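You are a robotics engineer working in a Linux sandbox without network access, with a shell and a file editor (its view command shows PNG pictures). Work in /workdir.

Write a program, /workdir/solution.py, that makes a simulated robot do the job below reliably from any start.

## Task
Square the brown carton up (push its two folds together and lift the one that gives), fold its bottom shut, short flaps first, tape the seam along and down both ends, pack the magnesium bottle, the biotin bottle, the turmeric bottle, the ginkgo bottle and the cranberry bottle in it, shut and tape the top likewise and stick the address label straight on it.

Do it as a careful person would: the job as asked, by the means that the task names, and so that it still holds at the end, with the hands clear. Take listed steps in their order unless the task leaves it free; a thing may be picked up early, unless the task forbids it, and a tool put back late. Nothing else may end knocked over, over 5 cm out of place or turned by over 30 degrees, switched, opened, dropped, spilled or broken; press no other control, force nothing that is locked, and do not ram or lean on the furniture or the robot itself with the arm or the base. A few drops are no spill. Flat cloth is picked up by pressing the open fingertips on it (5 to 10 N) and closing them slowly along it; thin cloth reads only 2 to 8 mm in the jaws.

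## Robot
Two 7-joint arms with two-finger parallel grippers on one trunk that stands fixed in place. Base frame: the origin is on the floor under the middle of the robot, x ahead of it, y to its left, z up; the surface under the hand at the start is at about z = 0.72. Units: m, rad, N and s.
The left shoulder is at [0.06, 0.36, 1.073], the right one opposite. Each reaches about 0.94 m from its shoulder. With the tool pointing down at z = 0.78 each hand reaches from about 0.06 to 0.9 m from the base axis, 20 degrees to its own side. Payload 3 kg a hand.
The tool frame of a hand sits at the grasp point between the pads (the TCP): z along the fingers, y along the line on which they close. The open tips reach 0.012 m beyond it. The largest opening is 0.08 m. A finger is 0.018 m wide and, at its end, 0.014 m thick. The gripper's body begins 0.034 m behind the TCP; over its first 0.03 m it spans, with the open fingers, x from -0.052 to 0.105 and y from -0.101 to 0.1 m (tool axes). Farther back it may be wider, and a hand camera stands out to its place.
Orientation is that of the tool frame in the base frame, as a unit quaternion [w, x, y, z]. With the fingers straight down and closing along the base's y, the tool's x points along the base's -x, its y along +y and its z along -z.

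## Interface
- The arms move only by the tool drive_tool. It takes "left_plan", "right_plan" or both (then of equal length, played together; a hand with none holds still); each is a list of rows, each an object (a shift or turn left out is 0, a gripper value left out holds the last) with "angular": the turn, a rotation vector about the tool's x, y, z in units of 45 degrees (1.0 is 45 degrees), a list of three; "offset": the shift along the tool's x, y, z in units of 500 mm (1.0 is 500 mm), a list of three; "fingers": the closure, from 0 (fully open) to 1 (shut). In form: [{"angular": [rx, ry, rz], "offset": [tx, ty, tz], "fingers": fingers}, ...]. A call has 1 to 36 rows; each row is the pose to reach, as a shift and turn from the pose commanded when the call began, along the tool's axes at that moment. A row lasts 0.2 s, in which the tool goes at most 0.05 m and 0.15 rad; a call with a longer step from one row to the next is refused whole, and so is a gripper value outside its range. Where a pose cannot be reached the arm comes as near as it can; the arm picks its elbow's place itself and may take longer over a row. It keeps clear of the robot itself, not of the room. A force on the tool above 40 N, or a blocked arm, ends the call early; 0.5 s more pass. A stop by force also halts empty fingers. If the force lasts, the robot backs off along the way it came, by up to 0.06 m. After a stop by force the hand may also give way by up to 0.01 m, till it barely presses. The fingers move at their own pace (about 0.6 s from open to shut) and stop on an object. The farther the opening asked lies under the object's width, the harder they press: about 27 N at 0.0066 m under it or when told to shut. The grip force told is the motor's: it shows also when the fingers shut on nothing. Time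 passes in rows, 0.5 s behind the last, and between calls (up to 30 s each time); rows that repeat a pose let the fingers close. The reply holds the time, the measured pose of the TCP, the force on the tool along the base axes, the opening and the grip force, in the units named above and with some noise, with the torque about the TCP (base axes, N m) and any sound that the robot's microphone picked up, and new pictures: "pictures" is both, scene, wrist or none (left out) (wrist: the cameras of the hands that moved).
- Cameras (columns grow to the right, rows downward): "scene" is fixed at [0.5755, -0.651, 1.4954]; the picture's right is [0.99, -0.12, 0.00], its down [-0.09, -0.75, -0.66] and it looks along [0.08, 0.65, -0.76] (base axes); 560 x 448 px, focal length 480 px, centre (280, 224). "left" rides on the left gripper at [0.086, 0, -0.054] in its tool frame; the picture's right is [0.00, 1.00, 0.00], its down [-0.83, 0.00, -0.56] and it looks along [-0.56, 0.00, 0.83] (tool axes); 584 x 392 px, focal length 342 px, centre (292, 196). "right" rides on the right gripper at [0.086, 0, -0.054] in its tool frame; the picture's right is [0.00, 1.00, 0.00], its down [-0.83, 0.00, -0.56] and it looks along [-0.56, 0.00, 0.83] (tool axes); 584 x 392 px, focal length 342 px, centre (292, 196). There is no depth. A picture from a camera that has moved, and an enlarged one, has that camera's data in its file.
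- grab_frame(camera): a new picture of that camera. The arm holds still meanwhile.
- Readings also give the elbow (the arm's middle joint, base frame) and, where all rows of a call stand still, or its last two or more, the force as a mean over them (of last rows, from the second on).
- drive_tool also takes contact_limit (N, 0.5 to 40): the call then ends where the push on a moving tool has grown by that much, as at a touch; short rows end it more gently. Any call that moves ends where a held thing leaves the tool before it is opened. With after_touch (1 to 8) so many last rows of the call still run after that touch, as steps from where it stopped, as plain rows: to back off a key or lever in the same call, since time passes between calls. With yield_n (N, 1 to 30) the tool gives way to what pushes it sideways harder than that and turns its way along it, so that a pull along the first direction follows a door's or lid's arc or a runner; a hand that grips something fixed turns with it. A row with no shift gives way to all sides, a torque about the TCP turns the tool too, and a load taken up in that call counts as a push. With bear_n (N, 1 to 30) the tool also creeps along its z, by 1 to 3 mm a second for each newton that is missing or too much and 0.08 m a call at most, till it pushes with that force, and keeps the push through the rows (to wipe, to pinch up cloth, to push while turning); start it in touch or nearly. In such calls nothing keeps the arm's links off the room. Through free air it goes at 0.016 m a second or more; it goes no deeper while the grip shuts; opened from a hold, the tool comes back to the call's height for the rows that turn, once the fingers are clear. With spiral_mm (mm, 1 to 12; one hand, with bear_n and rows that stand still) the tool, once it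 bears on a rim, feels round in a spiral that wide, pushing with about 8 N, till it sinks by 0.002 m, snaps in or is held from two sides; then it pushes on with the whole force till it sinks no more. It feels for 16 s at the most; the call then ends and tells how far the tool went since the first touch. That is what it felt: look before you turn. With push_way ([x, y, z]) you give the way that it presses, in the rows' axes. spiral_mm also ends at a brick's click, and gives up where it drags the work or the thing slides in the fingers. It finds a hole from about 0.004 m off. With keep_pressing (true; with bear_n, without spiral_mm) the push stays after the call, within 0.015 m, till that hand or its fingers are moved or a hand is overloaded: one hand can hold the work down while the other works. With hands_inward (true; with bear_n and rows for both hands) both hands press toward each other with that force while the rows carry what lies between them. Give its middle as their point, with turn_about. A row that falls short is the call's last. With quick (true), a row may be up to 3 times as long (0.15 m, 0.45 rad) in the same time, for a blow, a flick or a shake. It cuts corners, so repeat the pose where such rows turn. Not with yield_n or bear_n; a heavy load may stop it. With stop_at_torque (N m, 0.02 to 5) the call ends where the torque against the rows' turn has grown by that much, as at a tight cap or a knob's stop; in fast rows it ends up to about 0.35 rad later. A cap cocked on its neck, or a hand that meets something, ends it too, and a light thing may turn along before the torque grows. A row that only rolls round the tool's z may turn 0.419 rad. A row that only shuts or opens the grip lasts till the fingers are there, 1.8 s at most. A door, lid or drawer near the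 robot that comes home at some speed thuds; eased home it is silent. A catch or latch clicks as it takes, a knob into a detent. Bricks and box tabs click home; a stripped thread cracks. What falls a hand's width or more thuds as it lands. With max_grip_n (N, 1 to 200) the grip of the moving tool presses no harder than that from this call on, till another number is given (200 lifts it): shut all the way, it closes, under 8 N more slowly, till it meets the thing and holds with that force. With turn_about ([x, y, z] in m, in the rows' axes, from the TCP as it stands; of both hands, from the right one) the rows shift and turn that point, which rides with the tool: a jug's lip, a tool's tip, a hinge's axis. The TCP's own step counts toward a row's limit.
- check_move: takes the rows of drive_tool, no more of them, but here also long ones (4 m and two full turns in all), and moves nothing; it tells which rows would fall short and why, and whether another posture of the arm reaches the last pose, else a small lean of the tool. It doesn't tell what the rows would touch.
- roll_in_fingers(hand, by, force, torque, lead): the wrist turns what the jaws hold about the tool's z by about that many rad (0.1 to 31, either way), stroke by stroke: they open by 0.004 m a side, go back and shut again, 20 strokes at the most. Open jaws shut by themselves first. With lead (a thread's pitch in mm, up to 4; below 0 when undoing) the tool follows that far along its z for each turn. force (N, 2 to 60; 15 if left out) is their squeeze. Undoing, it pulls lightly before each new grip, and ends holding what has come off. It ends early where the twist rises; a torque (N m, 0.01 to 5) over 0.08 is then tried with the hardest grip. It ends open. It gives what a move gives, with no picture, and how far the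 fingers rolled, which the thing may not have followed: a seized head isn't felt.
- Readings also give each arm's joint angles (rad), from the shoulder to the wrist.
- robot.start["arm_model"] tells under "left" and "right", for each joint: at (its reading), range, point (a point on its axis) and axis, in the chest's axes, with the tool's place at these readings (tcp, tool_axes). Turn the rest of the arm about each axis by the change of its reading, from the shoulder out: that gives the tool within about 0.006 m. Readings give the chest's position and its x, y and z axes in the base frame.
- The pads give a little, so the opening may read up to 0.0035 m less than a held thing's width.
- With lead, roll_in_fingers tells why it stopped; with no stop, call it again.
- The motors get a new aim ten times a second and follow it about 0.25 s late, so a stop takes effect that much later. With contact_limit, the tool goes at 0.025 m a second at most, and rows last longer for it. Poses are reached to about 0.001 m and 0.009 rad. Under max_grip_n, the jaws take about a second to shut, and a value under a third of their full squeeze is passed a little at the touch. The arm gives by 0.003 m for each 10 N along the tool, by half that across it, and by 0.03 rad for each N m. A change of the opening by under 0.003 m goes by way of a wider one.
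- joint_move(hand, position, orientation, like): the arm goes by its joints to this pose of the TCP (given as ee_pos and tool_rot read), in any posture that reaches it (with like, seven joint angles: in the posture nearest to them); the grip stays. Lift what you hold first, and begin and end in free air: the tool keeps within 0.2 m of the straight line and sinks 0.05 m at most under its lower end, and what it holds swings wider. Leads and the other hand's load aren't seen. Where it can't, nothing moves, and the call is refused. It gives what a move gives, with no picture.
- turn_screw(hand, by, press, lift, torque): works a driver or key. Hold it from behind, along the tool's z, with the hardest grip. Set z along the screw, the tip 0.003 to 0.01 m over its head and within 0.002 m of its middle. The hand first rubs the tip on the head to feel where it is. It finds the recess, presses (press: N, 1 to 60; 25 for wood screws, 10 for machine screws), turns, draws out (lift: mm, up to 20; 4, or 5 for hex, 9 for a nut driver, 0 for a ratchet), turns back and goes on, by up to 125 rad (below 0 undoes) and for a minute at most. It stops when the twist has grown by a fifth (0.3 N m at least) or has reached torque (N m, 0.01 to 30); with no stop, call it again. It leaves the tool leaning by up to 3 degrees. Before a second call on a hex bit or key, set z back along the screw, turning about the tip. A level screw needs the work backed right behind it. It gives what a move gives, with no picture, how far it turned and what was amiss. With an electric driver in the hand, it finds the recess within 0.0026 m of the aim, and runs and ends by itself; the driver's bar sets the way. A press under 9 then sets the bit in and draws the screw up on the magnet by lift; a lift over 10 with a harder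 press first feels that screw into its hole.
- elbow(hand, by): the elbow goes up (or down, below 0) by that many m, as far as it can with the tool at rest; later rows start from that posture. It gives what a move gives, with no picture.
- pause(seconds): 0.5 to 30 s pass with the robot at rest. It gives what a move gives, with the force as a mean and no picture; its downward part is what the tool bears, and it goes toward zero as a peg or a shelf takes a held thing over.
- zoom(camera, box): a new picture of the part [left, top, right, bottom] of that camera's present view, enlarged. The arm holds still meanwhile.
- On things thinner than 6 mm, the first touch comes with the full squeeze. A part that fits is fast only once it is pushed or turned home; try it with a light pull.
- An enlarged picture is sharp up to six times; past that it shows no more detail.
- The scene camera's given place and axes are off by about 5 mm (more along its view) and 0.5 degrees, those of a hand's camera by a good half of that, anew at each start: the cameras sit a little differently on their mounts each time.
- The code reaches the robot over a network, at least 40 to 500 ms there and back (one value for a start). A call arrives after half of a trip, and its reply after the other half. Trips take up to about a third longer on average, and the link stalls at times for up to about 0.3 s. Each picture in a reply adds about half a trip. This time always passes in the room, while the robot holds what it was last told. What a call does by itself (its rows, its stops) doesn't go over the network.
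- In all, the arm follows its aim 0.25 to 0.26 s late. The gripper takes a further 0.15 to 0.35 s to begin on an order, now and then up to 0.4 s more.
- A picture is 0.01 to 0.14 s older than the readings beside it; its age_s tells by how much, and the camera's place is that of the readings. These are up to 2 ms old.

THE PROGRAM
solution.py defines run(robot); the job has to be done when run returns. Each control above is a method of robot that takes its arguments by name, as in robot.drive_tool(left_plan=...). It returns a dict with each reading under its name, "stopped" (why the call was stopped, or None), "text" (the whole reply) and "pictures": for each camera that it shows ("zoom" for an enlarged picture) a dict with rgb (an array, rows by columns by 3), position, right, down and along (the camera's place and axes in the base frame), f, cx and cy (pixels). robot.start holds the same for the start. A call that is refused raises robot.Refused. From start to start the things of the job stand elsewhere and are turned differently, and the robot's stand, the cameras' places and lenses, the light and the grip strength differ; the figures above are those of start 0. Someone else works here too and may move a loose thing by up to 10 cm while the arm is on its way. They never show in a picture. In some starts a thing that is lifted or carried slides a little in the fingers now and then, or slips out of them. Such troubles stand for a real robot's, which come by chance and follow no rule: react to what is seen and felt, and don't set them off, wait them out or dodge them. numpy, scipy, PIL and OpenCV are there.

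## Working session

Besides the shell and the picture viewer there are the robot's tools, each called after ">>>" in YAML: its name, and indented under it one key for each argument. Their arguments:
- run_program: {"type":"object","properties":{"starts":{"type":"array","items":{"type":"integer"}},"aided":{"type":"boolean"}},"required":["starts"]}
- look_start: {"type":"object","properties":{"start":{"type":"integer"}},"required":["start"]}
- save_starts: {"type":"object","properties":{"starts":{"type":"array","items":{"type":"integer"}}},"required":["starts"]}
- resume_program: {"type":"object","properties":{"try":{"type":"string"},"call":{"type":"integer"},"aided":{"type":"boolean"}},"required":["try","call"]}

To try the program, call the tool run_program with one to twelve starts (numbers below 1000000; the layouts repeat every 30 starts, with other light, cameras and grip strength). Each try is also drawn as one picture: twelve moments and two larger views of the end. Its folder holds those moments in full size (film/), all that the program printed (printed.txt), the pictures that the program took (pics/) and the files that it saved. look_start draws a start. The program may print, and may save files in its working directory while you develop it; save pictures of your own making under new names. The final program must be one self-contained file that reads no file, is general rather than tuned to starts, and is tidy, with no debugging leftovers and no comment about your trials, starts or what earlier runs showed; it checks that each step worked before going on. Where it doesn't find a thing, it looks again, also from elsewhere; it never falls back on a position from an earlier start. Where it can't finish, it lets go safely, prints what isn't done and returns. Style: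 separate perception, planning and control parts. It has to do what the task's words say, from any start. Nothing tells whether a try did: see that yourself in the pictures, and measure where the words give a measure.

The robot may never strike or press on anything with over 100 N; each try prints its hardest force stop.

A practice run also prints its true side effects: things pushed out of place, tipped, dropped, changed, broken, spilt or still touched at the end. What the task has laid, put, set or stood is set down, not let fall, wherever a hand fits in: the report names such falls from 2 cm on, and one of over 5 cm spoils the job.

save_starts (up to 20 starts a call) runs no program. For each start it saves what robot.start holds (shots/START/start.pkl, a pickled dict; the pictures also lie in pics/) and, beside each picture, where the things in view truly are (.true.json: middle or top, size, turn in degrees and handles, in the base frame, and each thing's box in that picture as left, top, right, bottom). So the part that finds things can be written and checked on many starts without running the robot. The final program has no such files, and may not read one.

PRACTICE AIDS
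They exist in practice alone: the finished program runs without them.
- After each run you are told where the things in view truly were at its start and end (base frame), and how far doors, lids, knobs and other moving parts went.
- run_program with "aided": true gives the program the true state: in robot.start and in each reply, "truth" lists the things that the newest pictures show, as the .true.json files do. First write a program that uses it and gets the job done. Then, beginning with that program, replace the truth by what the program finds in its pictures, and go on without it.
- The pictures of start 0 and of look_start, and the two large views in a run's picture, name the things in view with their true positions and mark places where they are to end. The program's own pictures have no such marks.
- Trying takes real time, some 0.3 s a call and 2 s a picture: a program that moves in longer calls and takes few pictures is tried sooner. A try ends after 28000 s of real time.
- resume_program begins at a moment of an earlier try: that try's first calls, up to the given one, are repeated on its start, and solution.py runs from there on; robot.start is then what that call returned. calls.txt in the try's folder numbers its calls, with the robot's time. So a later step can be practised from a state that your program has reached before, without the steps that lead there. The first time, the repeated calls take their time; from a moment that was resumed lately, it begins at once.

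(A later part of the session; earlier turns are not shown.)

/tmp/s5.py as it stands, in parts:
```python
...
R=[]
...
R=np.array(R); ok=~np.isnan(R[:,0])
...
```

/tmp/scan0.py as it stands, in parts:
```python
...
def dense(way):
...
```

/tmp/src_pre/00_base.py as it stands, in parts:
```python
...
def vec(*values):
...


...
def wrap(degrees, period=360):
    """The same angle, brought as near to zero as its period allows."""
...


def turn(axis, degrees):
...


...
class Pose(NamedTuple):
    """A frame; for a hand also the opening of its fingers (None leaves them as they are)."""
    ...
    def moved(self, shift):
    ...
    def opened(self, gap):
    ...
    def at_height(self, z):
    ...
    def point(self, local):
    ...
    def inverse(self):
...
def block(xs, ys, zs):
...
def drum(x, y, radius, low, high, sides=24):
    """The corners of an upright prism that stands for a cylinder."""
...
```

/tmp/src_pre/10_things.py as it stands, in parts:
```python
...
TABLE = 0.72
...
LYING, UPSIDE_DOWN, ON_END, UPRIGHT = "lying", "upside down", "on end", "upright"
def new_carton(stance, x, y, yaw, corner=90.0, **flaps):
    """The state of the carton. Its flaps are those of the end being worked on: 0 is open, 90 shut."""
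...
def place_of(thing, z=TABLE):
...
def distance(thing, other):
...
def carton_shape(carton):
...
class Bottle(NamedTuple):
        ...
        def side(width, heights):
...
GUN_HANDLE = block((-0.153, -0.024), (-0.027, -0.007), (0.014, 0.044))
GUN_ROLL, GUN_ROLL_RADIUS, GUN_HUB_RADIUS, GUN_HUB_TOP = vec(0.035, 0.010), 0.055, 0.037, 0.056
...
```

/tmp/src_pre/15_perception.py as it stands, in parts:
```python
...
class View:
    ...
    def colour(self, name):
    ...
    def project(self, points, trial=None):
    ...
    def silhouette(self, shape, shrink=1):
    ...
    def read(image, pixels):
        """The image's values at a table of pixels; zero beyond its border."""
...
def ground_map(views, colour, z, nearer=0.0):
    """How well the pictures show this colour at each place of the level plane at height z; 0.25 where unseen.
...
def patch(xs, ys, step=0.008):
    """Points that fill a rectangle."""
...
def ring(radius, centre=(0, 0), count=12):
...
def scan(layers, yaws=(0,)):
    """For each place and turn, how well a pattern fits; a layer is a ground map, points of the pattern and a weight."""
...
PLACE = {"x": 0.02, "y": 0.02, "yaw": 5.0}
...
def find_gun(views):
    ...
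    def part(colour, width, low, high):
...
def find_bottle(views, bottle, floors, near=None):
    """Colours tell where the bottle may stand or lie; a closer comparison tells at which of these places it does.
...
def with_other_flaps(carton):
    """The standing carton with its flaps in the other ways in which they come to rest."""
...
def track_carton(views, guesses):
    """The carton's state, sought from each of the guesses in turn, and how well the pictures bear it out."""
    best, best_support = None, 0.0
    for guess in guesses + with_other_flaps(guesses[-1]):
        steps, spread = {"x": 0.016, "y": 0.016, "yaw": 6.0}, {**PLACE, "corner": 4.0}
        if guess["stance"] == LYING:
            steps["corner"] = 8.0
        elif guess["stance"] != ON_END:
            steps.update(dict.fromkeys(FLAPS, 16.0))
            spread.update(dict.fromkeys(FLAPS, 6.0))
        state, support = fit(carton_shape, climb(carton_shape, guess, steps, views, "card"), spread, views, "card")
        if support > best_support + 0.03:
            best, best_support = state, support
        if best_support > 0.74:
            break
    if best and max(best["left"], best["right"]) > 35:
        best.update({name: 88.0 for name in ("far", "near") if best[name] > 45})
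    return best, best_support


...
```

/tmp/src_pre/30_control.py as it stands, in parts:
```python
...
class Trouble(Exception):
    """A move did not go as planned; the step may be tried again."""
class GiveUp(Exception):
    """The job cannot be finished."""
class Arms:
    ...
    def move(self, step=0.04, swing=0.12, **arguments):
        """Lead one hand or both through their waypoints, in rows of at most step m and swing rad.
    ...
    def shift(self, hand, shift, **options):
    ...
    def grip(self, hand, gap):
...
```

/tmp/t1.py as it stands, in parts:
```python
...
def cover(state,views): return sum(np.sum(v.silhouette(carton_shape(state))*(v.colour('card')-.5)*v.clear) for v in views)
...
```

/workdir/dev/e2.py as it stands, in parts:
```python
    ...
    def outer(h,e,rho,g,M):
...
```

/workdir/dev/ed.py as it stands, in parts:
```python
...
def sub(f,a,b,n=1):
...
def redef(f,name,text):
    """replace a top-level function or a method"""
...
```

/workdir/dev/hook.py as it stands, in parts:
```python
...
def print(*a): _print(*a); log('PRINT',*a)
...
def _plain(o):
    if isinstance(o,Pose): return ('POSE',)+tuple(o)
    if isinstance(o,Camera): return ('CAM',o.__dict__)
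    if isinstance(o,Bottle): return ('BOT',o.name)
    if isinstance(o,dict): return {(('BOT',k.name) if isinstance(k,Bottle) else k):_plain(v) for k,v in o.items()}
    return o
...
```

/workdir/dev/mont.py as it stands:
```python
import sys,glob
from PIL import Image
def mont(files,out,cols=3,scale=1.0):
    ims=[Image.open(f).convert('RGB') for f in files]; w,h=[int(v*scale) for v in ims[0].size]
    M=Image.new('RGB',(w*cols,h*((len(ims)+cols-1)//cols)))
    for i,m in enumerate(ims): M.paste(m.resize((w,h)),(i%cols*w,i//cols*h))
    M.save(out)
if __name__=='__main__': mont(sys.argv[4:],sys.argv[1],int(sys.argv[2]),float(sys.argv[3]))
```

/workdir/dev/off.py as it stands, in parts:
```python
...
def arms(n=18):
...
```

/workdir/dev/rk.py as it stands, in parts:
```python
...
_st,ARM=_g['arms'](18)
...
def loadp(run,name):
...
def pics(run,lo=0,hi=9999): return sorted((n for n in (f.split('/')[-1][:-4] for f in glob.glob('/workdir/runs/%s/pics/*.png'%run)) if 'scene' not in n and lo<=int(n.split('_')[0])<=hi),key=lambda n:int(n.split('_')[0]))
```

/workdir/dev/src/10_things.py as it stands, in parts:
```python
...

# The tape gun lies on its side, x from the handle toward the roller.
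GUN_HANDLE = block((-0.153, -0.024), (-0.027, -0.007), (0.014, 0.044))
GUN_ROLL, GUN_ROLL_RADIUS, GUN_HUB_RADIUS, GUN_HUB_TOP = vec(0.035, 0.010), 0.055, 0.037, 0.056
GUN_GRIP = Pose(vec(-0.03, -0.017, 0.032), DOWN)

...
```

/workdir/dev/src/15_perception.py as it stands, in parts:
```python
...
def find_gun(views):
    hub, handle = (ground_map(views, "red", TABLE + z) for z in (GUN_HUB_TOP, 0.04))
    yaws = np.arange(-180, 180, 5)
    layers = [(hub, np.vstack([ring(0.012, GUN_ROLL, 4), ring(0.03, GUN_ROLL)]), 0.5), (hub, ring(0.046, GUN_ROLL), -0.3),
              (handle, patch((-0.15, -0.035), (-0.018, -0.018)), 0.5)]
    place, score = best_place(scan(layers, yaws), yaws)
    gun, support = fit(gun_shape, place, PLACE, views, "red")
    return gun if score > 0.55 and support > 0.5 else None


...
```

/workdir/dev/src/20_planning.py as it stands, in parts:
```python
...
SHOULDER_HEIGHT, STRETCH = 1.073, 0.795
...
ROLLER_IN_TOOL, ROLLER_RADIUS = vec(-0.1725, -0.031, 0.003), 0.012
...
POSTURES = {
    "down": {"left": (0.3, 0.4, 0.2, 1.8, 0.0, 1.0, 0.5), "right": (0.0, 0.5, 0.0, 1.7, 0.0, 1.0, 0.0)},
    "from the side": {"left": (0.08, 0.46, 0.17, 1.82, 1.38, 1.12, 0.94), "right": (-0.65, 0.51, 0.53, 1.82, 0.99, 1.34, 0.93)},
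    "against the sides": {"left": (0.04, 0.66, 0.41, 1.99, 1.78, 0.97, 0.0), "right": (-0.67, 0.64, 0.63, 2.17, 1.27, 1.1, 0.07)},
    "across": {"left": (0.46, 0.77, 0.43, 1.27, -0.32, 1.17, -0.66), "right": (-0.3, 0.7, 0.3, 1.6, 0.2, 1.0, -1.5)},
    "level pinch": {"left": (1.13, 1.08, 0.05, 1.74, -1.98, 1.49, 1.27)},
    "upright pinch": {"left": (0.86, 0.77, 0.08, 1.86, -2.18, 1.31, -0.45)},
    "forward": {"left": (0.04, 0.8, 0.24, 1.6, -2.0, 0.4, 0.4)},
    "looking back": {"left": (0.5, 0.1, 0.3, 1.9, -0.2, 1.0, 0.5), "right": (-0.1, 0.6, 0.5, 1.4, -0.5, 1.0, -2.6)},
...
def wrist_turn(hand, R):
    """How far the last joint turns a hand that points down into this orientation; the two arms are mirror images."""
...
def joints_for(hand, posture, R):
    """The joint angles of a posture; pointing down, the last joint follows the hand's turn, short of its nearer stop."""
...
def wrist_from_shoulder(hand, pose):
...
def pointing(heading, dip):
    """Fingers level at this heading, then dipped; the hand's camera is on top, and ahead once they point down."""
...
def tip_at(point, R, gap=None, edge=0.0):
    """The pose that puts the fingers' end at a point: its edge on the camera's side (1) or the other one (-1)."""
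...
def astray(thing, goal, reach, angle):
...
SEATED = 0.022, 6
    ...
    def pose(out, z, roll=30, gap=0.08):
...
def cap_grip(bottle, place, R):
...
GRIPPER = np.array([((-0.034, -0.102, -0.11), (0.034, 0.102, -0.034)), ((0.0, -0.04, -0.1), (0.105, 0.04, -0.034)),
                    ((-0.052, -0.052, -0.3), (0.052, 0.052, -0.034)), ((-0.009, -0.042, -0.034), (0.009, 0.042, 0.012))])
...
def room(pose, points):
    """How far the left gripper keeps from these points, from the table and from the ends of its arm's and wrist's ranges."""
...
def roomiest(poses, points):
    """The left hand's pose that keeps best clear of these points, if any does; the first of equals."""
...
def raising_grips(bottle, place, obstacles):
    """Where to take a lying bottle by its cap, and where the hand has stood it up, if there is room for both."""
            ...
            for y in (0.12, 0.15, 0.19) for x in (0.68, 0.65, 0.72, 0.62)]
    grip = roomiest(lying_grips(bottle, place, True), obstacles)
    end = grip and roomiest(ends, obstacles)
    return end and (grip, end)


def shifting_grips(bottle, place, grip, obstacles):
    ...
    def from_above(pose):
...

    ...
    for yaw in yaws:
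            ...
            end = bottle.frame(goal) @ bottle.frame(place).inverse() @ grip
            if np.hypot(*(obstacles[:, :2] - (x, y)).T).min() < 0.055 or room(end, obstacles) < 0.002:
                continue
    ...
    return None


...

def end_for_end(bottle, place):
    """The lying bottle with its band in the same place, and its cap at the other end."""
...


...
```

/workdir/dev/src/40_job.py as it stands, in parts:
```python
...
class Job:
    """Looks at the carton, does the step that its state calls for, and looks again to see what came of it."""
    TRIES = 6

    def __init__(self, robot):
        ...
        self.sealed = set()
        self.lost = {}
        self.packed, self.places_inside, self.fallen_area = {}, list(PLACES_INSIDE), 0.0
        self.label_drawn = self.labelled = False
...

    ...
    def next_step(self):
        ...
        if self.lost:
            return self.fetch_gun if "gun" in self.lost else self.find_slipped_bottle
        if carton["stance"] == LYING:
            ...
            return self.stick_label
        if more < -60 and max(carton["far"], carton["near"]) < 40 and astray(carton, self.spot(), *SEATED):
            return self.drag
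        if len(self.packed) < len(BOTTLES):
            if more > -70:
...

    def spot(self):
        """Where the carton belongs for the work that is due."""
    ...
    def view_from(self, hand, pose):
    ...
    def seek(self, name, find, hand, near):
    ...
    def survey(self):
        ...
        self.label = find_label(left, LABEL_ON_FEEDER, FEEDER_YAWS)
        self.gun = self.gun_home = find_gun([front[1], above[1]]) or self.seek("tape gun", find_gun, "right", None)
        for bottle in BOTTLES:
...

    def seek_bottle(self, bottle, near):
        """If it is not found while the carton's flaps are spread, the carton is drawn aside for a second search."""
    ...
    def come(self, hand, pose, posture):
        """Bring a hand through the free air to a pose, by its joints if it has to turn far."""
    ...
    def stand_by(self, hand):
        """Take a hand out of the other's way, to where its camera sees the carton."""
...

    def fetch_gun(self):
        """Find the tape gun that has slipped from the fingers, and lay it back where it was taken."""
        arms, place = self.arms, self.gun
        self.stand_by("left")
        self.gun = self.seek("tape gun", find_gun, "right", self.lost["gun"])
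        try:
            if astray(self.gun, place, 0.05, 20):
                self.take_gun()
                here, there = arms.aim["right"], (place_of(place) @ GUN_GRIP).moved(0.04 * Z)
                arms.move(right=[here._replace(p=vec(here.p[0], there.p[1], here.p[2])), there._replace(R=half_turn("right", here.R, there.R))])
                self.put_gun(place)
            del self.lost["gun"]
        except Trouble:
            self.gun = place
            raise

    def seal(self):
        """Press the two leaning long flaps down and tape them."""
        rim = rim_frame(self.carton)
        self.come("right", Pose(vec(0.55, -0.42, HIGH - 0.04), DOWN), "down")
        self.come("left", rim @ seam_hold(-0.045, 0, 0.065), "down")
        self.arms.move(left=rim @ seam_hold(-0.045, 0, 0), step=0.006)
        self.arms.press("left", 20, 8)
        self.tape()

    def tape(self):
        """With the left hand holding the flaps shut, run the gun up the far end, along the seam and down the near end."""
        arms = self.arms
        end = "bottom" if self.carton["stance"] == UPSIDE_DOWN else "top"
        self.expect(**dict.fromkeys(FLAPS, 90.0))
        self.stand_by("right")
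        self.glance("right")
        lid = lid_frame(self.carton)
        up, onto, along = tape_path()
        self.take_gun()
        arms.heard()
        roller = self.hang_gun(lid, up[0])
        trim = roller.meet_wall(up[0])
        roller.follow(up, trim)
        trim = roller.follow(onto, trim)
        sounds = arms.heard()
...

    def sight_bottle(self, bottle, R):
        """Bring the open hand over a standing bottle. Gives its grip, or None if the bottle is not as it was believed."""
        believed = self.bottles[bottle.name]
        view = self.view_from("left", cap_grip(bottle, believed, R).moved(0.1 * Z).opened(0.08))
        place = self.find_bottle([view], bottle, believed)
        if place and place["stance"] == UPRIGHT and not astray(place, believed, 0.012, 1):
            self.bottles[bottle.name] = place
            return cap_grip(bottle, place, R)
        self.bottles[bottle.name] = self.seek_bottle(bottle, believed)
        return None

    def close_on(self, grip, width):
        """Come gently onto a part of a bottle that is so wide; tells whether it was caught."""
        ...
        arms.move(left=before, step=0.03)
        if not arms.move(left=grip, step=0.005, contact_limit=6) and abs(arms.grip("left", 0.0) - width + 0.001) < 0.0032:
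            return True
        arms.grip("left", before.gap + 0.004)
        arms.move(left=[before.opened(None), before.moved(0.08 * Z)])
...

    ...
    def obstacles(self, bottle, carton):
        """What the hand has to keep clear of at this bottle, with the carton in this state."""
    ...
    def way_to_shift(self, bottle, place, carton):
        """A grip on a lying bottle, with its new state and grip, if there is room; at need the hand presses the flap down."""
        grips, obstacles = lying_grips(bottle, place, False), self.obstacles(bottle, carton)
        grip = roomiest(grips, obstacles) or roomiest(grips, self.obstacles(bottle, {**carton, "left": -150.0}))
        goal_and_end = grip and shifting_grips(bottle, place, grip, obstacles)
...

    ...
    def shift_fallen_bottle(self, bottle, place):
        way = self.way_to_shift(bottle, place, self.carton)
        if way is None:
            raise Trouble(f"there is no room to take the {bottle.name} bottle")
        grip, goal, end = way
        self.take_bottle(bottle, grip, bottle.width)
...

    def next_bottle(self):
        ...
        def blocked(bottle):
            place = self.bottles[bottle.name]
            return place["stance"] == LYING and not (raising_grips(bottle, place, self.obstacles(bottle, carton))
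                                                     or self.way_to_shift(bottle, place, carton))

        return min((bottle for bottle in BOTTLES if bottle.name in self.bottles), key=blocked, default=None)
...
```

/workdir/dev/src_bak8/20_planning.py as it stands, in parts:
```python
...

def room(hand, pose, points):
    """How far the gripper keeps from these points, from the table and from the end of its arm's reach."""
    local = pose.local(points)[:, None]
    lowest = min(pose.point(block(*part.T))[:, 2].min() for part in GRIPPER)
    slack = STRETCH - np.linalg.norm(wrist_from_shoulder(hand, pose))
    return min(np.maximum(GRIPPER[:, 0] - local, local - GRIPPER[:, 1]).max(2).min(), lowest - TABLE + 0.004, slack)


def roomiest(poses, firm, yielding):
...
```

View /tmp/a.png

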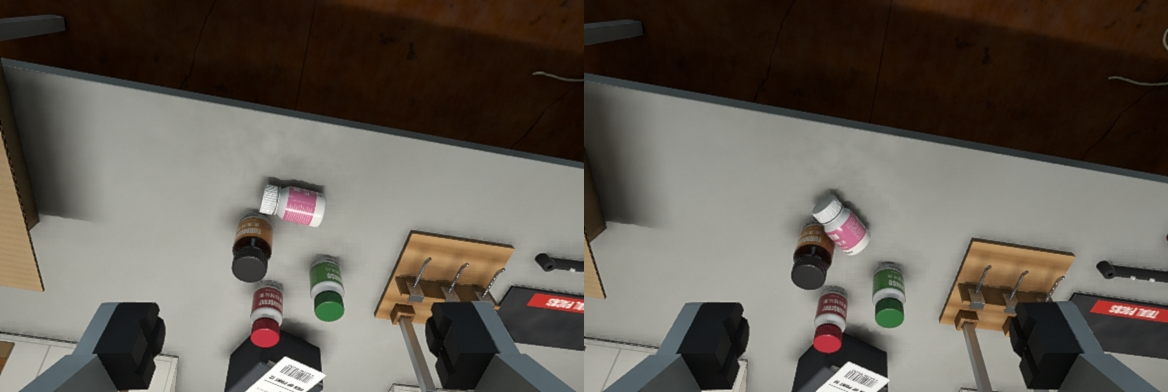

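```bash
cd /workdir; python3 - <<'E'
exec(open('/workdir/dev/ed.py').read())
sub(P,'''    best, best_support = None, 0.0
    for guess in guesses + with_other_flaps(guesses[-1]):
''','''    def covered(state):
        return sum(np.sum(view.silhouette(carton_shape(state)) * (view.colour("card") - 0.5) * view.clear) for view in views)

    best, best_support = None, 0.0
    for guess in guesses + with_other_flaps(guesses[-1]):
''')
sub(P,'''        if support > best_support + 0.03:
''','''        if support > best_support + 0.03 and (best_support < 0.6 or covered(state) > 0.96 * covered(best)):
''')
redef(J,'sight_bottle','''    def sight_bottle(self, bottle, R):
        """Bring the open hand over a standing bottle. Gives its grip, or None if the bottle is not as it was believed."""
        believed = self.bottles[bottle.name]

        def as_believed(place):
            return place and place["stance"] == UPRIGHT and distance(place, believed) < 0.012

        view = self.view_from("left", cap_grip(bottle, believed, R).moved(0.1 * Z).opened(0.08))
        place = self.find_bottle([view], bottle, believed)
        place = self.bottles[bottle.name] = place if as_believed(place) else self.seek_bottle(bottle, believed)
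        return cap_grip(bottle, place, R) if as_believed(place) else None
''')
sub(J,'''        if not arms.move(left=grip, step=0.005, contact_limit=6) and abs(arms.grip("left", 0.0) - width + 0.001) < 0.0032:
''','''        arms.move(left=grip, step=0.005, contact_limit=6)
        if np.linalg.norm(arms.aim["left"].p - grip.p) < 0.003 and abs(arms.grip("left", 0.0) - width + 0.001) < 0.0032:
''')
sub(J,'''        if way is None:
            raise Trouble(f"there is no room to take''','''        if way is None:
            self.hemmed_in.add(bottle)
            raise Trouble(f"there is no room to take''')
sub(J,'''            return place["stance"] == LYING and not (raising_grips(bottle, place, self.obstacles(bottle, carton))
                                                     or self.way_to_shift(bottle, place, carton))
''','''            if place["stance"] != LYING or bottle in self.hemmed_in:
                return place["stance"] == LYING
            return not (raising_grips(bottle, place, self.obstacles(bottle, carton)) or self.way_to_shift(bottle, place, carton))
''')
sub(J,'''        self.lost = {}
''','''        self.lost, self.hemmed_in = {}, set()
''')
sub(J,'TRIES = 6','TRIES = 8')
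sub(J,'''        if more < -60 and max(carton["far"], carton["near"]) < 40 and astray(carton, self.spot(), *SEATED):
            return self.drag
''','''        if more < -60 and (self.bottles or carton["far"] < 40) and astray(carton, self.spot(), *SEATED):
            return self.drag
''')
E
sed -i 's/    if isinstance(o,dict): return {(/    if isinstance(o,set): return {b for b in o if isinstance(b,str)}\n    if isinstance(o,dict): return {(/' dev/hook.py
sed -n 1,104p dev/src/15_perception.py; sed -n 186,256p dev/src/15_perception.py; cat dev/mkstate.py; sed -n 168,184p runs/083_start121/calls.txt | tr '\n' ';'
```

```text
# ====================================================================================== perception

CELL = 0.004
MAP_X, MAP_Y = np.arange(0.40, 1.08, CELL), np.arange(-0.70, 0.44, CELL)
MAP = np.dstack([*np.meshgrid(MAP_X, MAP_Y, indexing="ij"), np.zeros((len(MAP_X), len(MAP_Y)))])


def ramp(value, zero, one):
    return np.clip((value - zero) / (one - zero), 0, 1)


# How well a pixel fits a colour, from log(red/green), log(green/blue) and log brightness against the table.
COLOURS = {
    "card": lambda a, b, v: ramp(a + b, .15, .33) * ramp(a + b, 1.35, 1.05) * ramp(b - .5 * a, -.02, .06) * ramp(a, 0, .06),
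    "orange": lambda a, b, v: ramp(a + b, .2, .7) * ramp(b - .5 * a, -.02, .06) * ramp(a, 0, .06),
    "red": lambda a, b, v: ramp(a - 1.3 * np.abs(b), .1, .35),
    "green": lambda a, b, v: ramp(-a, .05, .18) * ramp(b, 0, .12),
    "blue": lambda a, b, v: ramp(-a - b, .12, .3) * ramp(-b, .06, .15),
    "pink": lambda a, b, v: ramp(a, .06, .18) * ramp(-b, .01, .08) * ramp(a, .8, .55),
    "grey": lambda a, b, v: ramp(np.hypot(a, b), .18, .1),
    "pale": lambda a, b, v: ramp(np.hypot(a, b), .18, .1) * ramp(v, -1.2, .3),
    "white": lambda a, b, v: ramp(np.hypot(a, b), .3, .18) * ramp(v, -.1, .3),
    "black": lambda a, b, v: ramp(np.hypot(a, b), .22, .12) * ramp(v, -.5, -.9),
}


class Camera:
    """What has been learnt about a hand camera: the table's grey in it, and how it sits on its mount."""
    MOUNT = {"tx": .003, "ty": .003, "tz": .003, "rx": .3, "ry": .3, "rz": .3}

    def __init__(self, hand):
        self.hand = hand
        self.grey = None
        self.mount = {hand + name: 0.0 for name in self.MOUNT}

    def offset(self, trial):
        values = [trial.get(name, value) for name, value in self.mount.items()]
        return Pose(vec(*values[:3]), Rotation.from_rotvec(values[3:], degrees=True).as_matrix())


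class View:
    """A picture with its camera's place; what the grippers hide is left out."""

    def __init__(self, picture, camera, hands):
        self.camera = camera
        self.told = Pose(np.array(picture["position"]), np.column_stack([picture[k] for k in ("right", "down", "along")]))
        self.focal, self.centre = picture["f"], vec(picture["cx"], picture["cy"]) - 0.5
        self.rgb = picture["rgb"].astype(np.float32)
        self.size = self.rgb.shape[:2]
        self.log = np.log(cv2.GaussianBlur(self.rgb, (0, 0), 0.8) + 4)
        self.maps = {}
        parts = [part for hand, pose in hands.items() for part in hand_shape(pose)[hand == camera.hand:]]
        self.clear = 1.0 - self.silhouette(parts)
        if camera.grey is None:
            camera.grey = self._table_grey()

    def _table_grey(self):
        pixels = self.log[self.clear > 0][::7]
        pixels = pixels[pixels[:, 1] > np.percentile(pixels[:, 1], 35)]
        tint = np.zeros(2)
        for reach in (0.25, 0.12, 0.06):
            chroma = -np.diff(pixels, axis=1)
            near = np.linalg.norm(chroma - tint, axis=1) < reach
            tint = np.median(chroma[near], axis=0)
        return np.median(pixels[near, 1]) + vec(tint[0], 0, -tint[1])

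    def colour(self, name):
        if name not in self.maps:
            r, g, b = np.moveaxis(self.log - self.camera.grey, 2, 0)
            self.maps[name] = COLOURS[name](r - g, g - b, (r + g + b) / 3).astype(np.float32)
        return self.maps[name]

    def project(self, points, trial=None):
        local = (self.told @ self.camera.offset(trial or {})).local(points)
        return self.centre + self.focal * local[..., :2] / np.maximum(local[..., 2:], 0.005)

    def silhouette(self, shape, shrink=1):
        mask = np.zeros((self.size[0] // shrink, self.size[1] // shrink), np.uint8)
        pixels = ((self.project(np.vstack(shape)) + 0.5) / shrink - 0.5) * 16
        for corners in np.split(pixels.astype(np.int32), np.cumsum([len(solid) for solid in shape])[:-1]):
            cv2.fillConvexPoly(mask, cv2.convexHull(corners), 1, cv2.LINE_8, 4)
        return mask.astype(np.float32)

    @staticmethod
    def read(image, pixels):
        """The image's values at a table of pixels; zero beyond its border."""
        pixels = np.asarray(pixels, np.float32)
        return cv2.remap(image, pixels[..., 0], pixels[..., 1], cv2.INTER_LINEAR)

    def outline(self, shape, spacing=4):
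        """Points on the shape's silhouette, as weights of its corners, and the outward normals there."""
        corners = self.project(np.vstack(shape))
        weights, normals, first = [], [], 0
        for solid in shape:
            hull = first + cv2.convexHull(corners[first:first + len(solid)].astype(np.float32), returnPoints=False)[:, 0]
            first += len(solid)
            for i, j in zip(hull, np.roll(hull, -1)):
                edge = corners[j] - corners[i]
                count = min(int(np.linalg.norm(edge) / spacing + 0.7), 200)
                for t in (np.arange(count) + 0.5) / max(count, 1):
                    weights.append(np.zeros(len(corners)))
                    weights[-1][[i, j]] = 1 - t, t
                    normals.append(unit((edge[1], -edge[0])))
        weights, normals = np.reshape(weights, (-1, len(corners))), np.reshape(normals, (-1, 2))
    places = MAP + z * Z
    total, count = 0.0025, 0.01
    for view in views:
        toward = (view.told.p - places) * (X + Y)
        pixels = view.project(places + nearer * toward / (np.linalg.norm(toward, axis=2, keepdims=True) + 1e-6))
        total = total + view.read(view.colour(colour) * view.clear, pixels)
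        count = count + view.read(view.clear, pixels)
    return total / count


def patch(xs, ys, step=0.008):
    """Points that fill a rectangle."""
    return np.array([(x, y) for x in np.linspace(*xs, int(np.ptp(xs) / step) + 1)
                     for y in np.linspace(*ys, int(np.ptp(ys) / step) + 1)])


def ring(radius, centre=(0, 0), count=12):
    return drum(*centre, radius, 0, 0, count)[:count, :2]


def scan(layers, yaws=(0,)):
    """For each place and turn, how well a pattern fits; a layer is a ground map, points of the pattern and a weight."""
    margin = int(0.32 / CELL)
    scores = np.zeros((len(yaws), len(MAP_X), len(MAP_Y)), np.float32)
    for ground, points, weight in layers:
        padded = np.pad(ground.astype(np.float32), margin) * weight / len(points)
        for score, yaw in zip(scores, yaws):
            for i, j in np.rint(points @ turn(Z, yaw)[:2, :2].T / CELL).astype(int) + margin:
                score += padded[i:i + len(MAP_X), j:j + len(MAP_Y)]
    return scores


def best_place(scores, yaws=(0,)):
    k, i, j = np.unravel_index(np.argmax(scores), scores.shape)
    return {"x": MAP_X[i], "y": MAP_Y[j], "yaw": float(yaws[k])}, scores[k, i, j]


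def peaks(scores, yaws, count):
    """The best places that lie well apart."""
    places = []
    for _ in range(count):
        places.append(best_place(scores, yaws)[0])
        scores = scores * (np.hypot(MAP_X[:, None] - places[-1]["x"], MAP_Y - places[-1]["y"]) > 0.027)
    return places


PLACE = {"x": 0.02, "y": 0.02, "yaw": 5.0}


def find_flat_carton(views):
    card, yaws = ground_map(views, "card", TABLE + 0.008), np.arange(-60, 61, 4)
    around = np.vstack([patch((x, x), (-0.25, 0.1), 0.02) for x in (-0.145, 0.145)]
                       + [patch((-0.12, 0.12), (y, y), 0.02) for y in (-0.27, 0.12)])
    place, _ = best_place(scan([(card, patch((-0.12, 0.12), (-0.245, 0.095), 0.024), 1), (card, around, -0.7)], yaws), yaws)
    carton, support = fit(carton_shape, new_carton(LYING, **place, corner=2.0), PLACE, views, "card")
    return carton if support > 0.5 else None


def calibrate(cameras, carton, views):
    """Learn how the cameras sit on their mounts from the flat carton, seen with the hands turned different ways."""
    state, spread = {**carton, "lift": 0.0}, {**PLACE, "lift": 0.003}
    for hand, camera in cameras.items():
        state.update(camera.mount)
        spread.update({hand + name: sigma for name, sigma in Camera.MOUNT.items()})
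    state, _ = fit(lambda trial: [panel + trial["lift"] * Z for panel in carton_shape(trial)],
                   state, spread, views, "card", (8, 6, 4, 3, 3, 3))
    for camera in cameras.values():
        camera.mount = {name: state[name] for name in camera.mount}
    return {name: state[name] for name in carton}


# mkstate.py run n "python statements on s": a state file for resuming a final-form run
import sys,pickle,glob,json
from collections import Counter
exec(open('/workdir/dev/rk.py').read())
exec(open('/workdir/dev/src/30_control.py').read()); exec(open('/workdir/dev/src/40_job.py').read())
run,n=sys.argv[1],int(sys.argv[2])
Arms.__init__=lambda s,r:None
s=Job(None); P=[p for p in pics(run) if not p.startswith('000')]
for h in HANDS: _cams[run,h]=s.cameras[h]
it=iter(P); s.views_from=lambda **k:[loadp(run,next(it)) for h in k]
s.survey(); del s.views_from
exec(sys.argv[3])
H=open('/workdir/dev/hook.py').read(); exec(H[H.index('def _plain'):H.index('def _rich')])
pickle.dump({k:_plain(v) for k,v in s.__dict__.items() if k!='arms'},open('/workdir/runs/%s/state%d.pkl'%(run,n),'wb'))
print(s.table_edge,s.gun,s.label,s.bottles)
168 340.4 s grab_frame;169 343.2 s joint_move;170 344.9 s drive_tool;171 345.2 s grab_frame;172 347.4 s drive_tool;173 349.2 s drive_tool;174 350.2 s drive_tool;175 351.2 s drive_tool;176 352.7 s drive_tool;177 354.5 s drive_tool;178 355.9 s drive_tool;179 356.3 s grab_frame;180 357.8 s drive_tool;181 365.0 s drive_tool;182 366.8 s drive_tool;183 368.4 s drive_tool;184 369.6 s drive_tool;
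```

```bash
cd /workdir; python3 - <<'E'
exec(open('/workdir/dev/ed.py').read())
sub(T,'''# The tape gun lies on its side, x from the handle toward the roller.
''','''# The tape gun lies on its side plate, x from the handle toward the roller; after a fall that plate may be on top.
''')
sub(T,'''GUN_GRIP = Pose(''','''GUN_THICKNESS, GUN_PLATE = 0.058, block((-0.045, 0.06), (-0.045, 0.012), (0, 0.003))
GUN_GRIP = Pose(''')
redef(T,'gun_shape','''def gun_frame(gun):
    return place_of(gun, TABLE + GUN_THICKNESS) @ Pose(np.zeros(3), turn(X, 180)) if gun["overturned"] else place_of(gun)


def gun_shape(gun):
    """The red parts of the tape gun that its side plate does not cover."""
    handle, hub = GUN_HANDLE, drum(*GUN_ROLL, GUN_HUB_RADIUS, GUN_HUB_TOP - 0.002, GUN_HUB_TOP)
    if gun["overturned"]:
        handle = np.minimum(handle, (GUN_PLATE[:, 0].min(), 1, 1))
        hub = np.maximum(drum(*GUN_ROLL, GUN_HUB_RADIUS, 0.004, 0.006), (-1, GUN_PLATE[:, 1].max(), 0))
    return [gun_frame(gun).point(part) for part in (handle, hub)]
''')
redef(P,'find_gun','''def find_gun(views, overturned=False):
    hub, handle = (ground_map(views, "red", TABLE + z) for z in (GUN_HUB_TOP, 0.04))
    yaws = np.arange(-180, 180, 5)
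    disc, around = np.vstack([ring(0.012, GUN_ROLL, 4), ring(0.03, GUN_ROLL)]), ring(0.046, GUN_ROLL)
    bar = patch((-0.15, -0.035), (-0.018, -0.018))
    if overturned:
        bare = disc[:, 1] > GUN_PLATE[:, 1].max()
        disc, around, bar = (points * (1, -1) for points in (disc[bare], np.vstack([around, disc[~bare]]), bar[:-2]))
    place, score = best_place(scan([(hub, disc, 0.5), (hub, around, -0.3), (handle, bar, 0.5)], yaws), yaws)
    gun, support = fit(gun_shape, {**place, "overturned": overturned}, PLACE, views, "red")
    return gun if score > 0.55 and support > 0.5 else None
''')
E
cat > /tmp/t2.py <<'E'
exec(open('/workdir/dev/rk.py').read())
import sys; sys.path.insert(0,'/workdir/dev')
from mont import mont
_f=fit;_b=best_place
def fit(*a):
    r=_f(*a); print('   sup %.2f'%r[1],{k:round(float(v),3) for k,v in r[0].items()}); global last; last=r[0]; return r
def best_place(*a):
    r=_b(*a); print('  score %.2f'%r[1],end=''); return r
run='083_start121'; [loadp(run,n) for n in pics(run,1,10)]
fs=[]
for names in (('208',),('234','236'),('238','240'),('242','244')):
    vs=[loadp(run,n+'_right') for n in names]; print(names)
    for o in (False,True): find_gun(vs,o)
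    if len(vs)>1:
      for v,n in zip(vs,names):
        im=np.ascontiguousarray(v.rgb.clip(0,255).astype(np.uint8)); im=cv2.resize(im,None,fx=3,fy=3,interpolation=cv2.INTER_CUBIC)
        for s in gun_shape(last)+[gun_frame(last).point(GUN_PLATE),gun_frame(last).point(drum(*GUN_ROLL,.055,.004,.054)),gun_frame(last).point(drum(.1425,-.048,.012,.004,.054))]:
            cv2.polylines(im,[cv2.convexHull(((v.project(s)+.5)*3).astype(np.int32))],True,(0,255,0),1)
        c=(v.project(gun_frame(last).p[None])[0]*3).astype(int); im=np.pad(im,((400,400),(500,500),(0,0)))[c[1]+250:c[1]+550,c[0]+150:c[0]+850]
        Image.fromarray(im).save('/tmp/g%s.png'%n); fs.append('/tmp/g%s.png'%n)
mont(fs[:2]+fs[4:],'/tmp/a.png',2,.9)
E
python3 /tmp/t2.py
```

```text
('208',)
  score 0.98   sup 1.00 {'x': 0.729, 'y': -0.437, 'yaw': 11.412, 'overturned': 0.0}
  score 0.74   sup 0.07 {'x': 0.691, 'y': -0.473, 'yaw': -135.099, 'overturned': 1.0}
('234', '236')
  score 0.64   sup 0.29 {'x': 0.972, 'y': -0.18, 'yaw': -113.091, 'overturned': 0.0}
  score 0.93   sup 0.49 {'x': 0.976, 'y': -0.184, 'yaw': -93.861, 'overturned': 1.0}
('238', '240')
  score 0.48   sup 0.21 {'x': 0.965, 'y': -0.187, 'yaw': -113.542, 'overturned': 0.0}
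  score 0.64   sup 0.37 {'x': 0.978, 'y': -0.182, 'yaw': -91.69, 'overturned': 1.0}
('242', '244')
  score 0.62   sup 0.34 {'x': 0.971, 'y': -0.179, 'yaw': -114.456, 'overturned': 0.0}
  score 0.88   sup 0.59 {'x': 0.973, 'y': -0.173, 'yaw': -94.456, 'overturned': 1.0}
```

View /tmp/a.png

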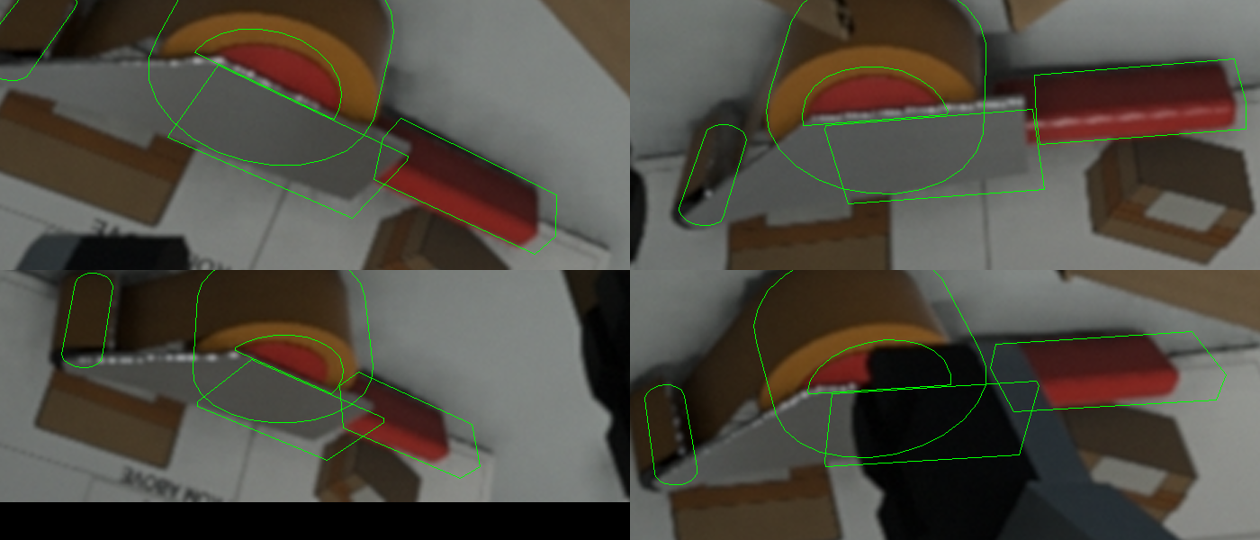

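```bash
cd /workdir; python3 - <<'E'
exec(open('/workdir/dev/ed.py').read())
sub(P,'return gun if score > 0.55 and support > 0.5 else None\n\n\ndef find_gun_pivot','''return gun if score > 0.55 and support > (0.3 if overturned else 0.5) else None


def find_fallen_gun(views):
    return find_gun(views) or find_gun(views, overturned=True)


def find_gun_pivot''')
redef(L,'room','''def room(hand, pose, points):
    """How far a gripper keeps from these points, from the table and from the ends of its arm's and wrist's ranges."""
    local = pose.local(points)[:, None]
    lowest = min(pose.point(block(*part.T))[:, 2].min() for part in GRIPPER)
    turnable = -190 < wrist_turn(hand, pose.R) < 76 - 100 * max(pose.R[0, 2], 0)
    slack = STRETCH - np.linalg.norm(wrist_from_shoulder(hand, pose)) if turnable else -1.0
    return min(np.maximum(GRIPPER[:, 0] - local, local - GRIPPER[:, 1]).max(2).min(), lowest - TABLE + 0.004, slack)
''')
redef(L,'roomiest','''def roomiest(hand, poses, points):
    """The hand's pose that keeps best clear of these points, if any does; the first of equals."""
    best = max(poses, key=lambda pose: min(room(hand, pose, points), 0.008), default=None)
    return best if best and room(hand, best, points) > -0.002 else None
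''')
s=open('/workdir/dev/src/'+L).read()
for a in ('roomiest(lying_grips','roomiest(ends','room(end,'): s=s.replace(a,a.replace('(','("left", ',1))
open('/workdir/dev/src/'+L,'w').write(s)
sub(J,'roomiest(grips, ','roomiest("left", grips, ',0)
sub(L,'''def end_for_end(''','''def handle_grip(gun, along, heading, roll=0):
    """The hand over the lying gun's handle, so far along it."""
    middle = gun_frame(gun).point(vec(along, GUN_GRIP.p[1], 0))
    return Pose(middle, turn(Z, gun["yaw"]) @ turn(X, roll) @ pointing(heading, 90)).at_height(TABLE + GUN_GRIP.p[2])


def sliding_grips(gun, goal, obstacles):
    """Where the right hand takes the fallen gun, and where it has slid it to the goal, turning as far as its wrist can."""
    def swing(grip):
        turned = wrist_turn("right", grip.R)
        return turned - np.clip(turned - wrap(goal["yaw"] - gun["yaw"]), -180, 55)

    grips = [handle_grip(gun, -0.065, heading, roll) for roll in (0, 15, -15) for heading in (180, 0)]
    grip = roomiest("right", sorted(grips, key=lambda pose: -round(abs(swing(pose)))), obstacles)
    return grip and (grip, place_of({**goal, "yaw": gun["yaw"] + swing(grip)}) @ place_of(gun).inverse() @ grip)


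def gun_touch(gun, obstacles):
    """The right fingertips on the roll or the roller of a gun that lies too far off for a grip, the forearm clear too."""
    def forearm_clear(pose):
        wrist = pose.point(-0.21 * Z)
        forearm = wrist - np.outer(np.linspace(0, 0.4, 12), wrist_from_shoulder("right", pose))
        return np.linalg.norm(obstacles[:, None] - forearm, axis=2).min() > 0.07

    tops = (gun_frame(gun).point(vec(*part, 0)) for part in (GUN_ROLL, (GUN_GRIP.p - GUN_GRIP.R @ -ROLLER_IN_TOOL)[:2]))
    touches = (tip_at(vec(x, y, TABLE + GUN_THICKNESS), pointing(heading, dip), 0.0, -1)
               for x, y, _ in tops for dip in (60, 45, 30) for heading in (30, 45, 15, 60, 75))
    return roomiest("right", filter(forearm_clear, touches), obstacles)


def turning_over(grip):
    """The gun, held by its handle's end, is lifted till it hangs, turned round, and laid down on its other side."""
    over = vec(0.83, grip.p[1], TABLE + 0.33)
    turning = [Pose(over - 0.1 * X, pointing(heading, 90)) for heading in (0, -60, -120, 180)]
    laying = [Pose(over + vec(-back, 0, -down), pointing(180, dip))
              for back, down, dip in ((0, 0, 125), (0.07, 0.037, 125), (0.15, 0.058, 120), (0.24, 0.11, 110), (0.3, 0.2, 100), (0.32, 0.285, 90))]
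    return [grip.moved(vec(0.03, 0, 0.17)), *turning, *laying]


def end_for_end(''')
sub(L,'(GUN_GRIP.p - GUN_GRIP.R @ -ROLLER_IN_TOOL)[:2]','GUN_GRIP.point(ROLLER_IN_TOOL)[:2]')
redef(J,'fetch_gun','''    def fetch_gun(self):
        """Find the tape gun that has slipped from the fingers, and bring it a step nearer to how it lay before."""
        self.stand_by("left")
        gun = self.lost["gun"] = self.seek("tape gun", find_fallen_gun, "right", self.lost["gun"])
        if not astray(gun, self.gun, 0.035, 15):
            if gun["overturned"]:
                self.turn_gun_over(gun)
            else:
                self.gun = self.lost.pop("gun")
            return
        obstacles = self.obstacles(None, self.carton)
        grips = sliding_grips(gun, self.gun, obstacles)
        if grips:
            self.slide_gun(*grips)
        else:
            self.draw_gun_out(gun_touch(gun, obstacles))

    def draw_gun_out(self, touch):
        """Drag the gun out from behind the carton under the fingertips."""
        if touch is None:
            raise GiveUp("the tape gun has fallen out of reach")
        arms, (x, y, _) = self.arms, touch.p
        goal = vec(0.75, self.gun["y"] - 0.03, 0)
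        self.come("right", touch._replace(p=goal).at_height(0.9), "forward")
        arms.move(right=[touch._replace(p=vec(min(x, 0.86), goal[1], 0.86)), touch.at_height(0.86), touch.moved(0.03 * Z)])
        if not arms.move(right=touch.moved(-0.015 * Z), step=0.005, contact_limit=4):
            raise Trouble("the fingers did not meet the tape gun")
        bearing = {"bear_n": 10, "push_way": (-Z @ touch.R).tolist()}
        arms.move(right=[arms.aim["right"]] * 6, **bearing)
        way = [vec(min(x, 0.87), y - 0.03), vec(0.85, goal[1] + 0.08), goal[:2]]
        self.lost["gun"] = {"x": goal[0], "y": goal[1]}
        arms.move(right=[Pose(vec(*point, arms.aim["right"].p[2]), touch.R) for point in way], step=0.012, **bearing)
        arms.shift("right", 0.1 * Z)

    def grip_handle(self, grip):
        arms = self.arms
        self.come("right", grip.moved(0.1 * Z).opened(0.06), "down")
        arms.move(right=grip.moved(-0.035 * grip.R[:, 2]))
        if arms.move(right=grip, step=0.005, contact_limit=6) or abs(arms.grip("right", 0.0) - 0.022) > 0.004:
            arms.grip("right", 0.06)
            raise Trouble("the fingers did not catch the tape gun's handle")

    def let_go_of_handle(self):
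        arms = self.arms
        arms.shift("right", -0.02 * Z, step=0.004, contact_limit=3)
        arms.grip("right", 0.05)
        self.lost["gun"] = dict(zip("xy", arms.aim["right"].p + 0.08 * X))
        arms.shift("right", 0.1 * Z)

    def slide_gun(self, grip, end):
        """Slide the gun by its handle: first away from the carton, then round."""
        self.grip_handle(grip)
        way = [grip, grip._replace(p=vec(grip.p[0], min(grip.p[1], end.p[1]), grip.p[2])), end]
        self.arms.move(right=[pose.moved(0.008 * Z) for pose in way], step=0.012, swing=0.08)
        self.let_go_of_handle()

    def turn_gun_over(self, gun):
        grip = handle_grip(gun, -0.138, 0)
        self.grip_handle(grip)
        self.arms.move(right=turning_over(grip), step=0.015)
        self.let_go_of_handle()
''')
sub(L,'''"forward": {"left": (0.04, 0.8, 0.24, 1.6, -2.0, 0.4, 0.4)}''','''"forward": {"left": (0.04, 0.8, 0.24, 1.6, -2.0, 0.4, 0.4), "right": (0.0, 0.9, 0.0, 1.4, 1.5, 0.5, -2.0)}''')
E
cat > /tmp/t3.py <<'E'
exec(open('/tmp/scan0.py').read())
print(POSTURES['from the side'])
s=Job(None); s.table_edge=.544; s.label=dict(x=.925,y=.22,yaw=0.,z=.795)
s.carton=new_carton(UPSIDE_DOWN,.646,-.123,0,88,left=42.,right=48.,far=88.,near=88.); home=dict(x=.729,y=-.437,yaw=11.,overturned=False)
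ob=s.obstacles(None,s.carton); a=ARM['right']
def run(way,q):
    q=np.array(q,float); q,e=a.ik(way[0].p,way[0].R,q,n=80,centre=.02); q0=q.round(1); m=9
    for i,p in enumerate(dense(way)):
        q,e=a.ik(p.p,p.R,q,n=12,centre=.02); mm=np.minimum(q-a.lim[:,0],a.lim[:,1]-q)
        if e>.004: return 'FAIL j%d at %d'%(mm.argmin()+1,i),q0,q.round(1)
        m=min(m,mm.min())
    return 'ok %.2f'%m,q0,q.round(1)
for g in (dict(x=.975,y=-.18,yaw=-94,overturned=True),dict(x=.84,y=-.03,yaw=-70,overturned=False),dict(x=.9,y=-.1,yaw=-90,overturned=False),dict(x=.85,y=-.25,yaw=90,overturned=False),dict(x=.77,y=-.43,yaw=-115,overturned=True),dict(x=.75,y=-.33,yaw=170,overturned=True)):
    gs=sliding_grips(g,home,ob)
    if gs: print('slide',[round(wrist_turn('right',p.R)) for p in gs],run([gs[0].at_height(1.08),gs[0],gs[1]],joints_for('right','down',gs[0].R))); continue
    t=gun_touch(g,ob)
    if not t: print('none',g); continue
    goal=vec(.75,-.467,0); x,y,_=t.p
    way=[t._replace(p=goal).at_height(1.08),t._replace(p=goal).at_height(.9),t._replace(p=vec(min(x,.86),goal[1],.86)),t.at_height(.86),t]+[Pose(vec(*p,t.p[2]),t.R) for p in (vec(min(x,.87),y-.03),vec(.85,goal[1]+.08),goal[:2])]
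    print('touch',t.p.round(3),t.R[:,2].round(2))
    for po in ('forward','from the side'): print('   ',po,run(way,POSTURES[po]['right']))
g={**home,'overturned':True}; gr=handle_grip(g,-.138,0); print(wrist_turn('right',gr.R),[round(wrist_turn('right',p.R)) for p in turning_over(gr)])
print(run([gr.at_height(1.08),gr]+turning_over(gr),joints_for('right','down',gr.R)))
E
python3 /tmp/t3.py
```

```text
{'left': (0.08, 0.46, 0.17, 1.82, 1.38, 1.12, 0.94), 'right': (-0.65, 0.51, 0.53, 1.82, 0.99, 1.34, 0.93)}
none {'x': 0.975, 'y': -0.18, 'yaw': -94, 'overturned': True}
none {'x': 0.84, 'y': -0.03, 'yaw': -70, 'overturned': False}
none {'x': 0.9, 'y': -0.1, 'yaw': -90, 'overturned': False}
slide [-90, -11] ('ok 0.54', array([ 0.1,  0.8,  0. ,  1. , -0. ,  1.1, -1.5]), array([ 0.4,  0.8, -0.5,  2. ,  0.2,  0.4, -0.4]))
slide [-65, -180] ('ok 0.63', array([-0. ,  0.7, -0. ,  0.9,  0. ,  1.5, -1.2]), array([-0.5,  0.8,  0.4,  1.9, -0.5,  0.5, -2.9]))
slide [-170, -11] ('ok 0.64', array([-0. ,  0.7,  0.1,  1. , -0. ,  1.4, -2.9]), array([ 0.2,  0.7, -0.3,  1.9,  0.5,  0.5, -0.6]))
-191.0 [-191, -180, -120, -60, 0, 0, 0, 0, 0, 0, 0]
('ok 0.14', array([-0.1, -0. , -0.1,  2.1, -0. ,  1.1, -3.5]), array([-0.1,  0.4, -0.1,  2.5,  0.2,  0.2, -0.3]))
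```

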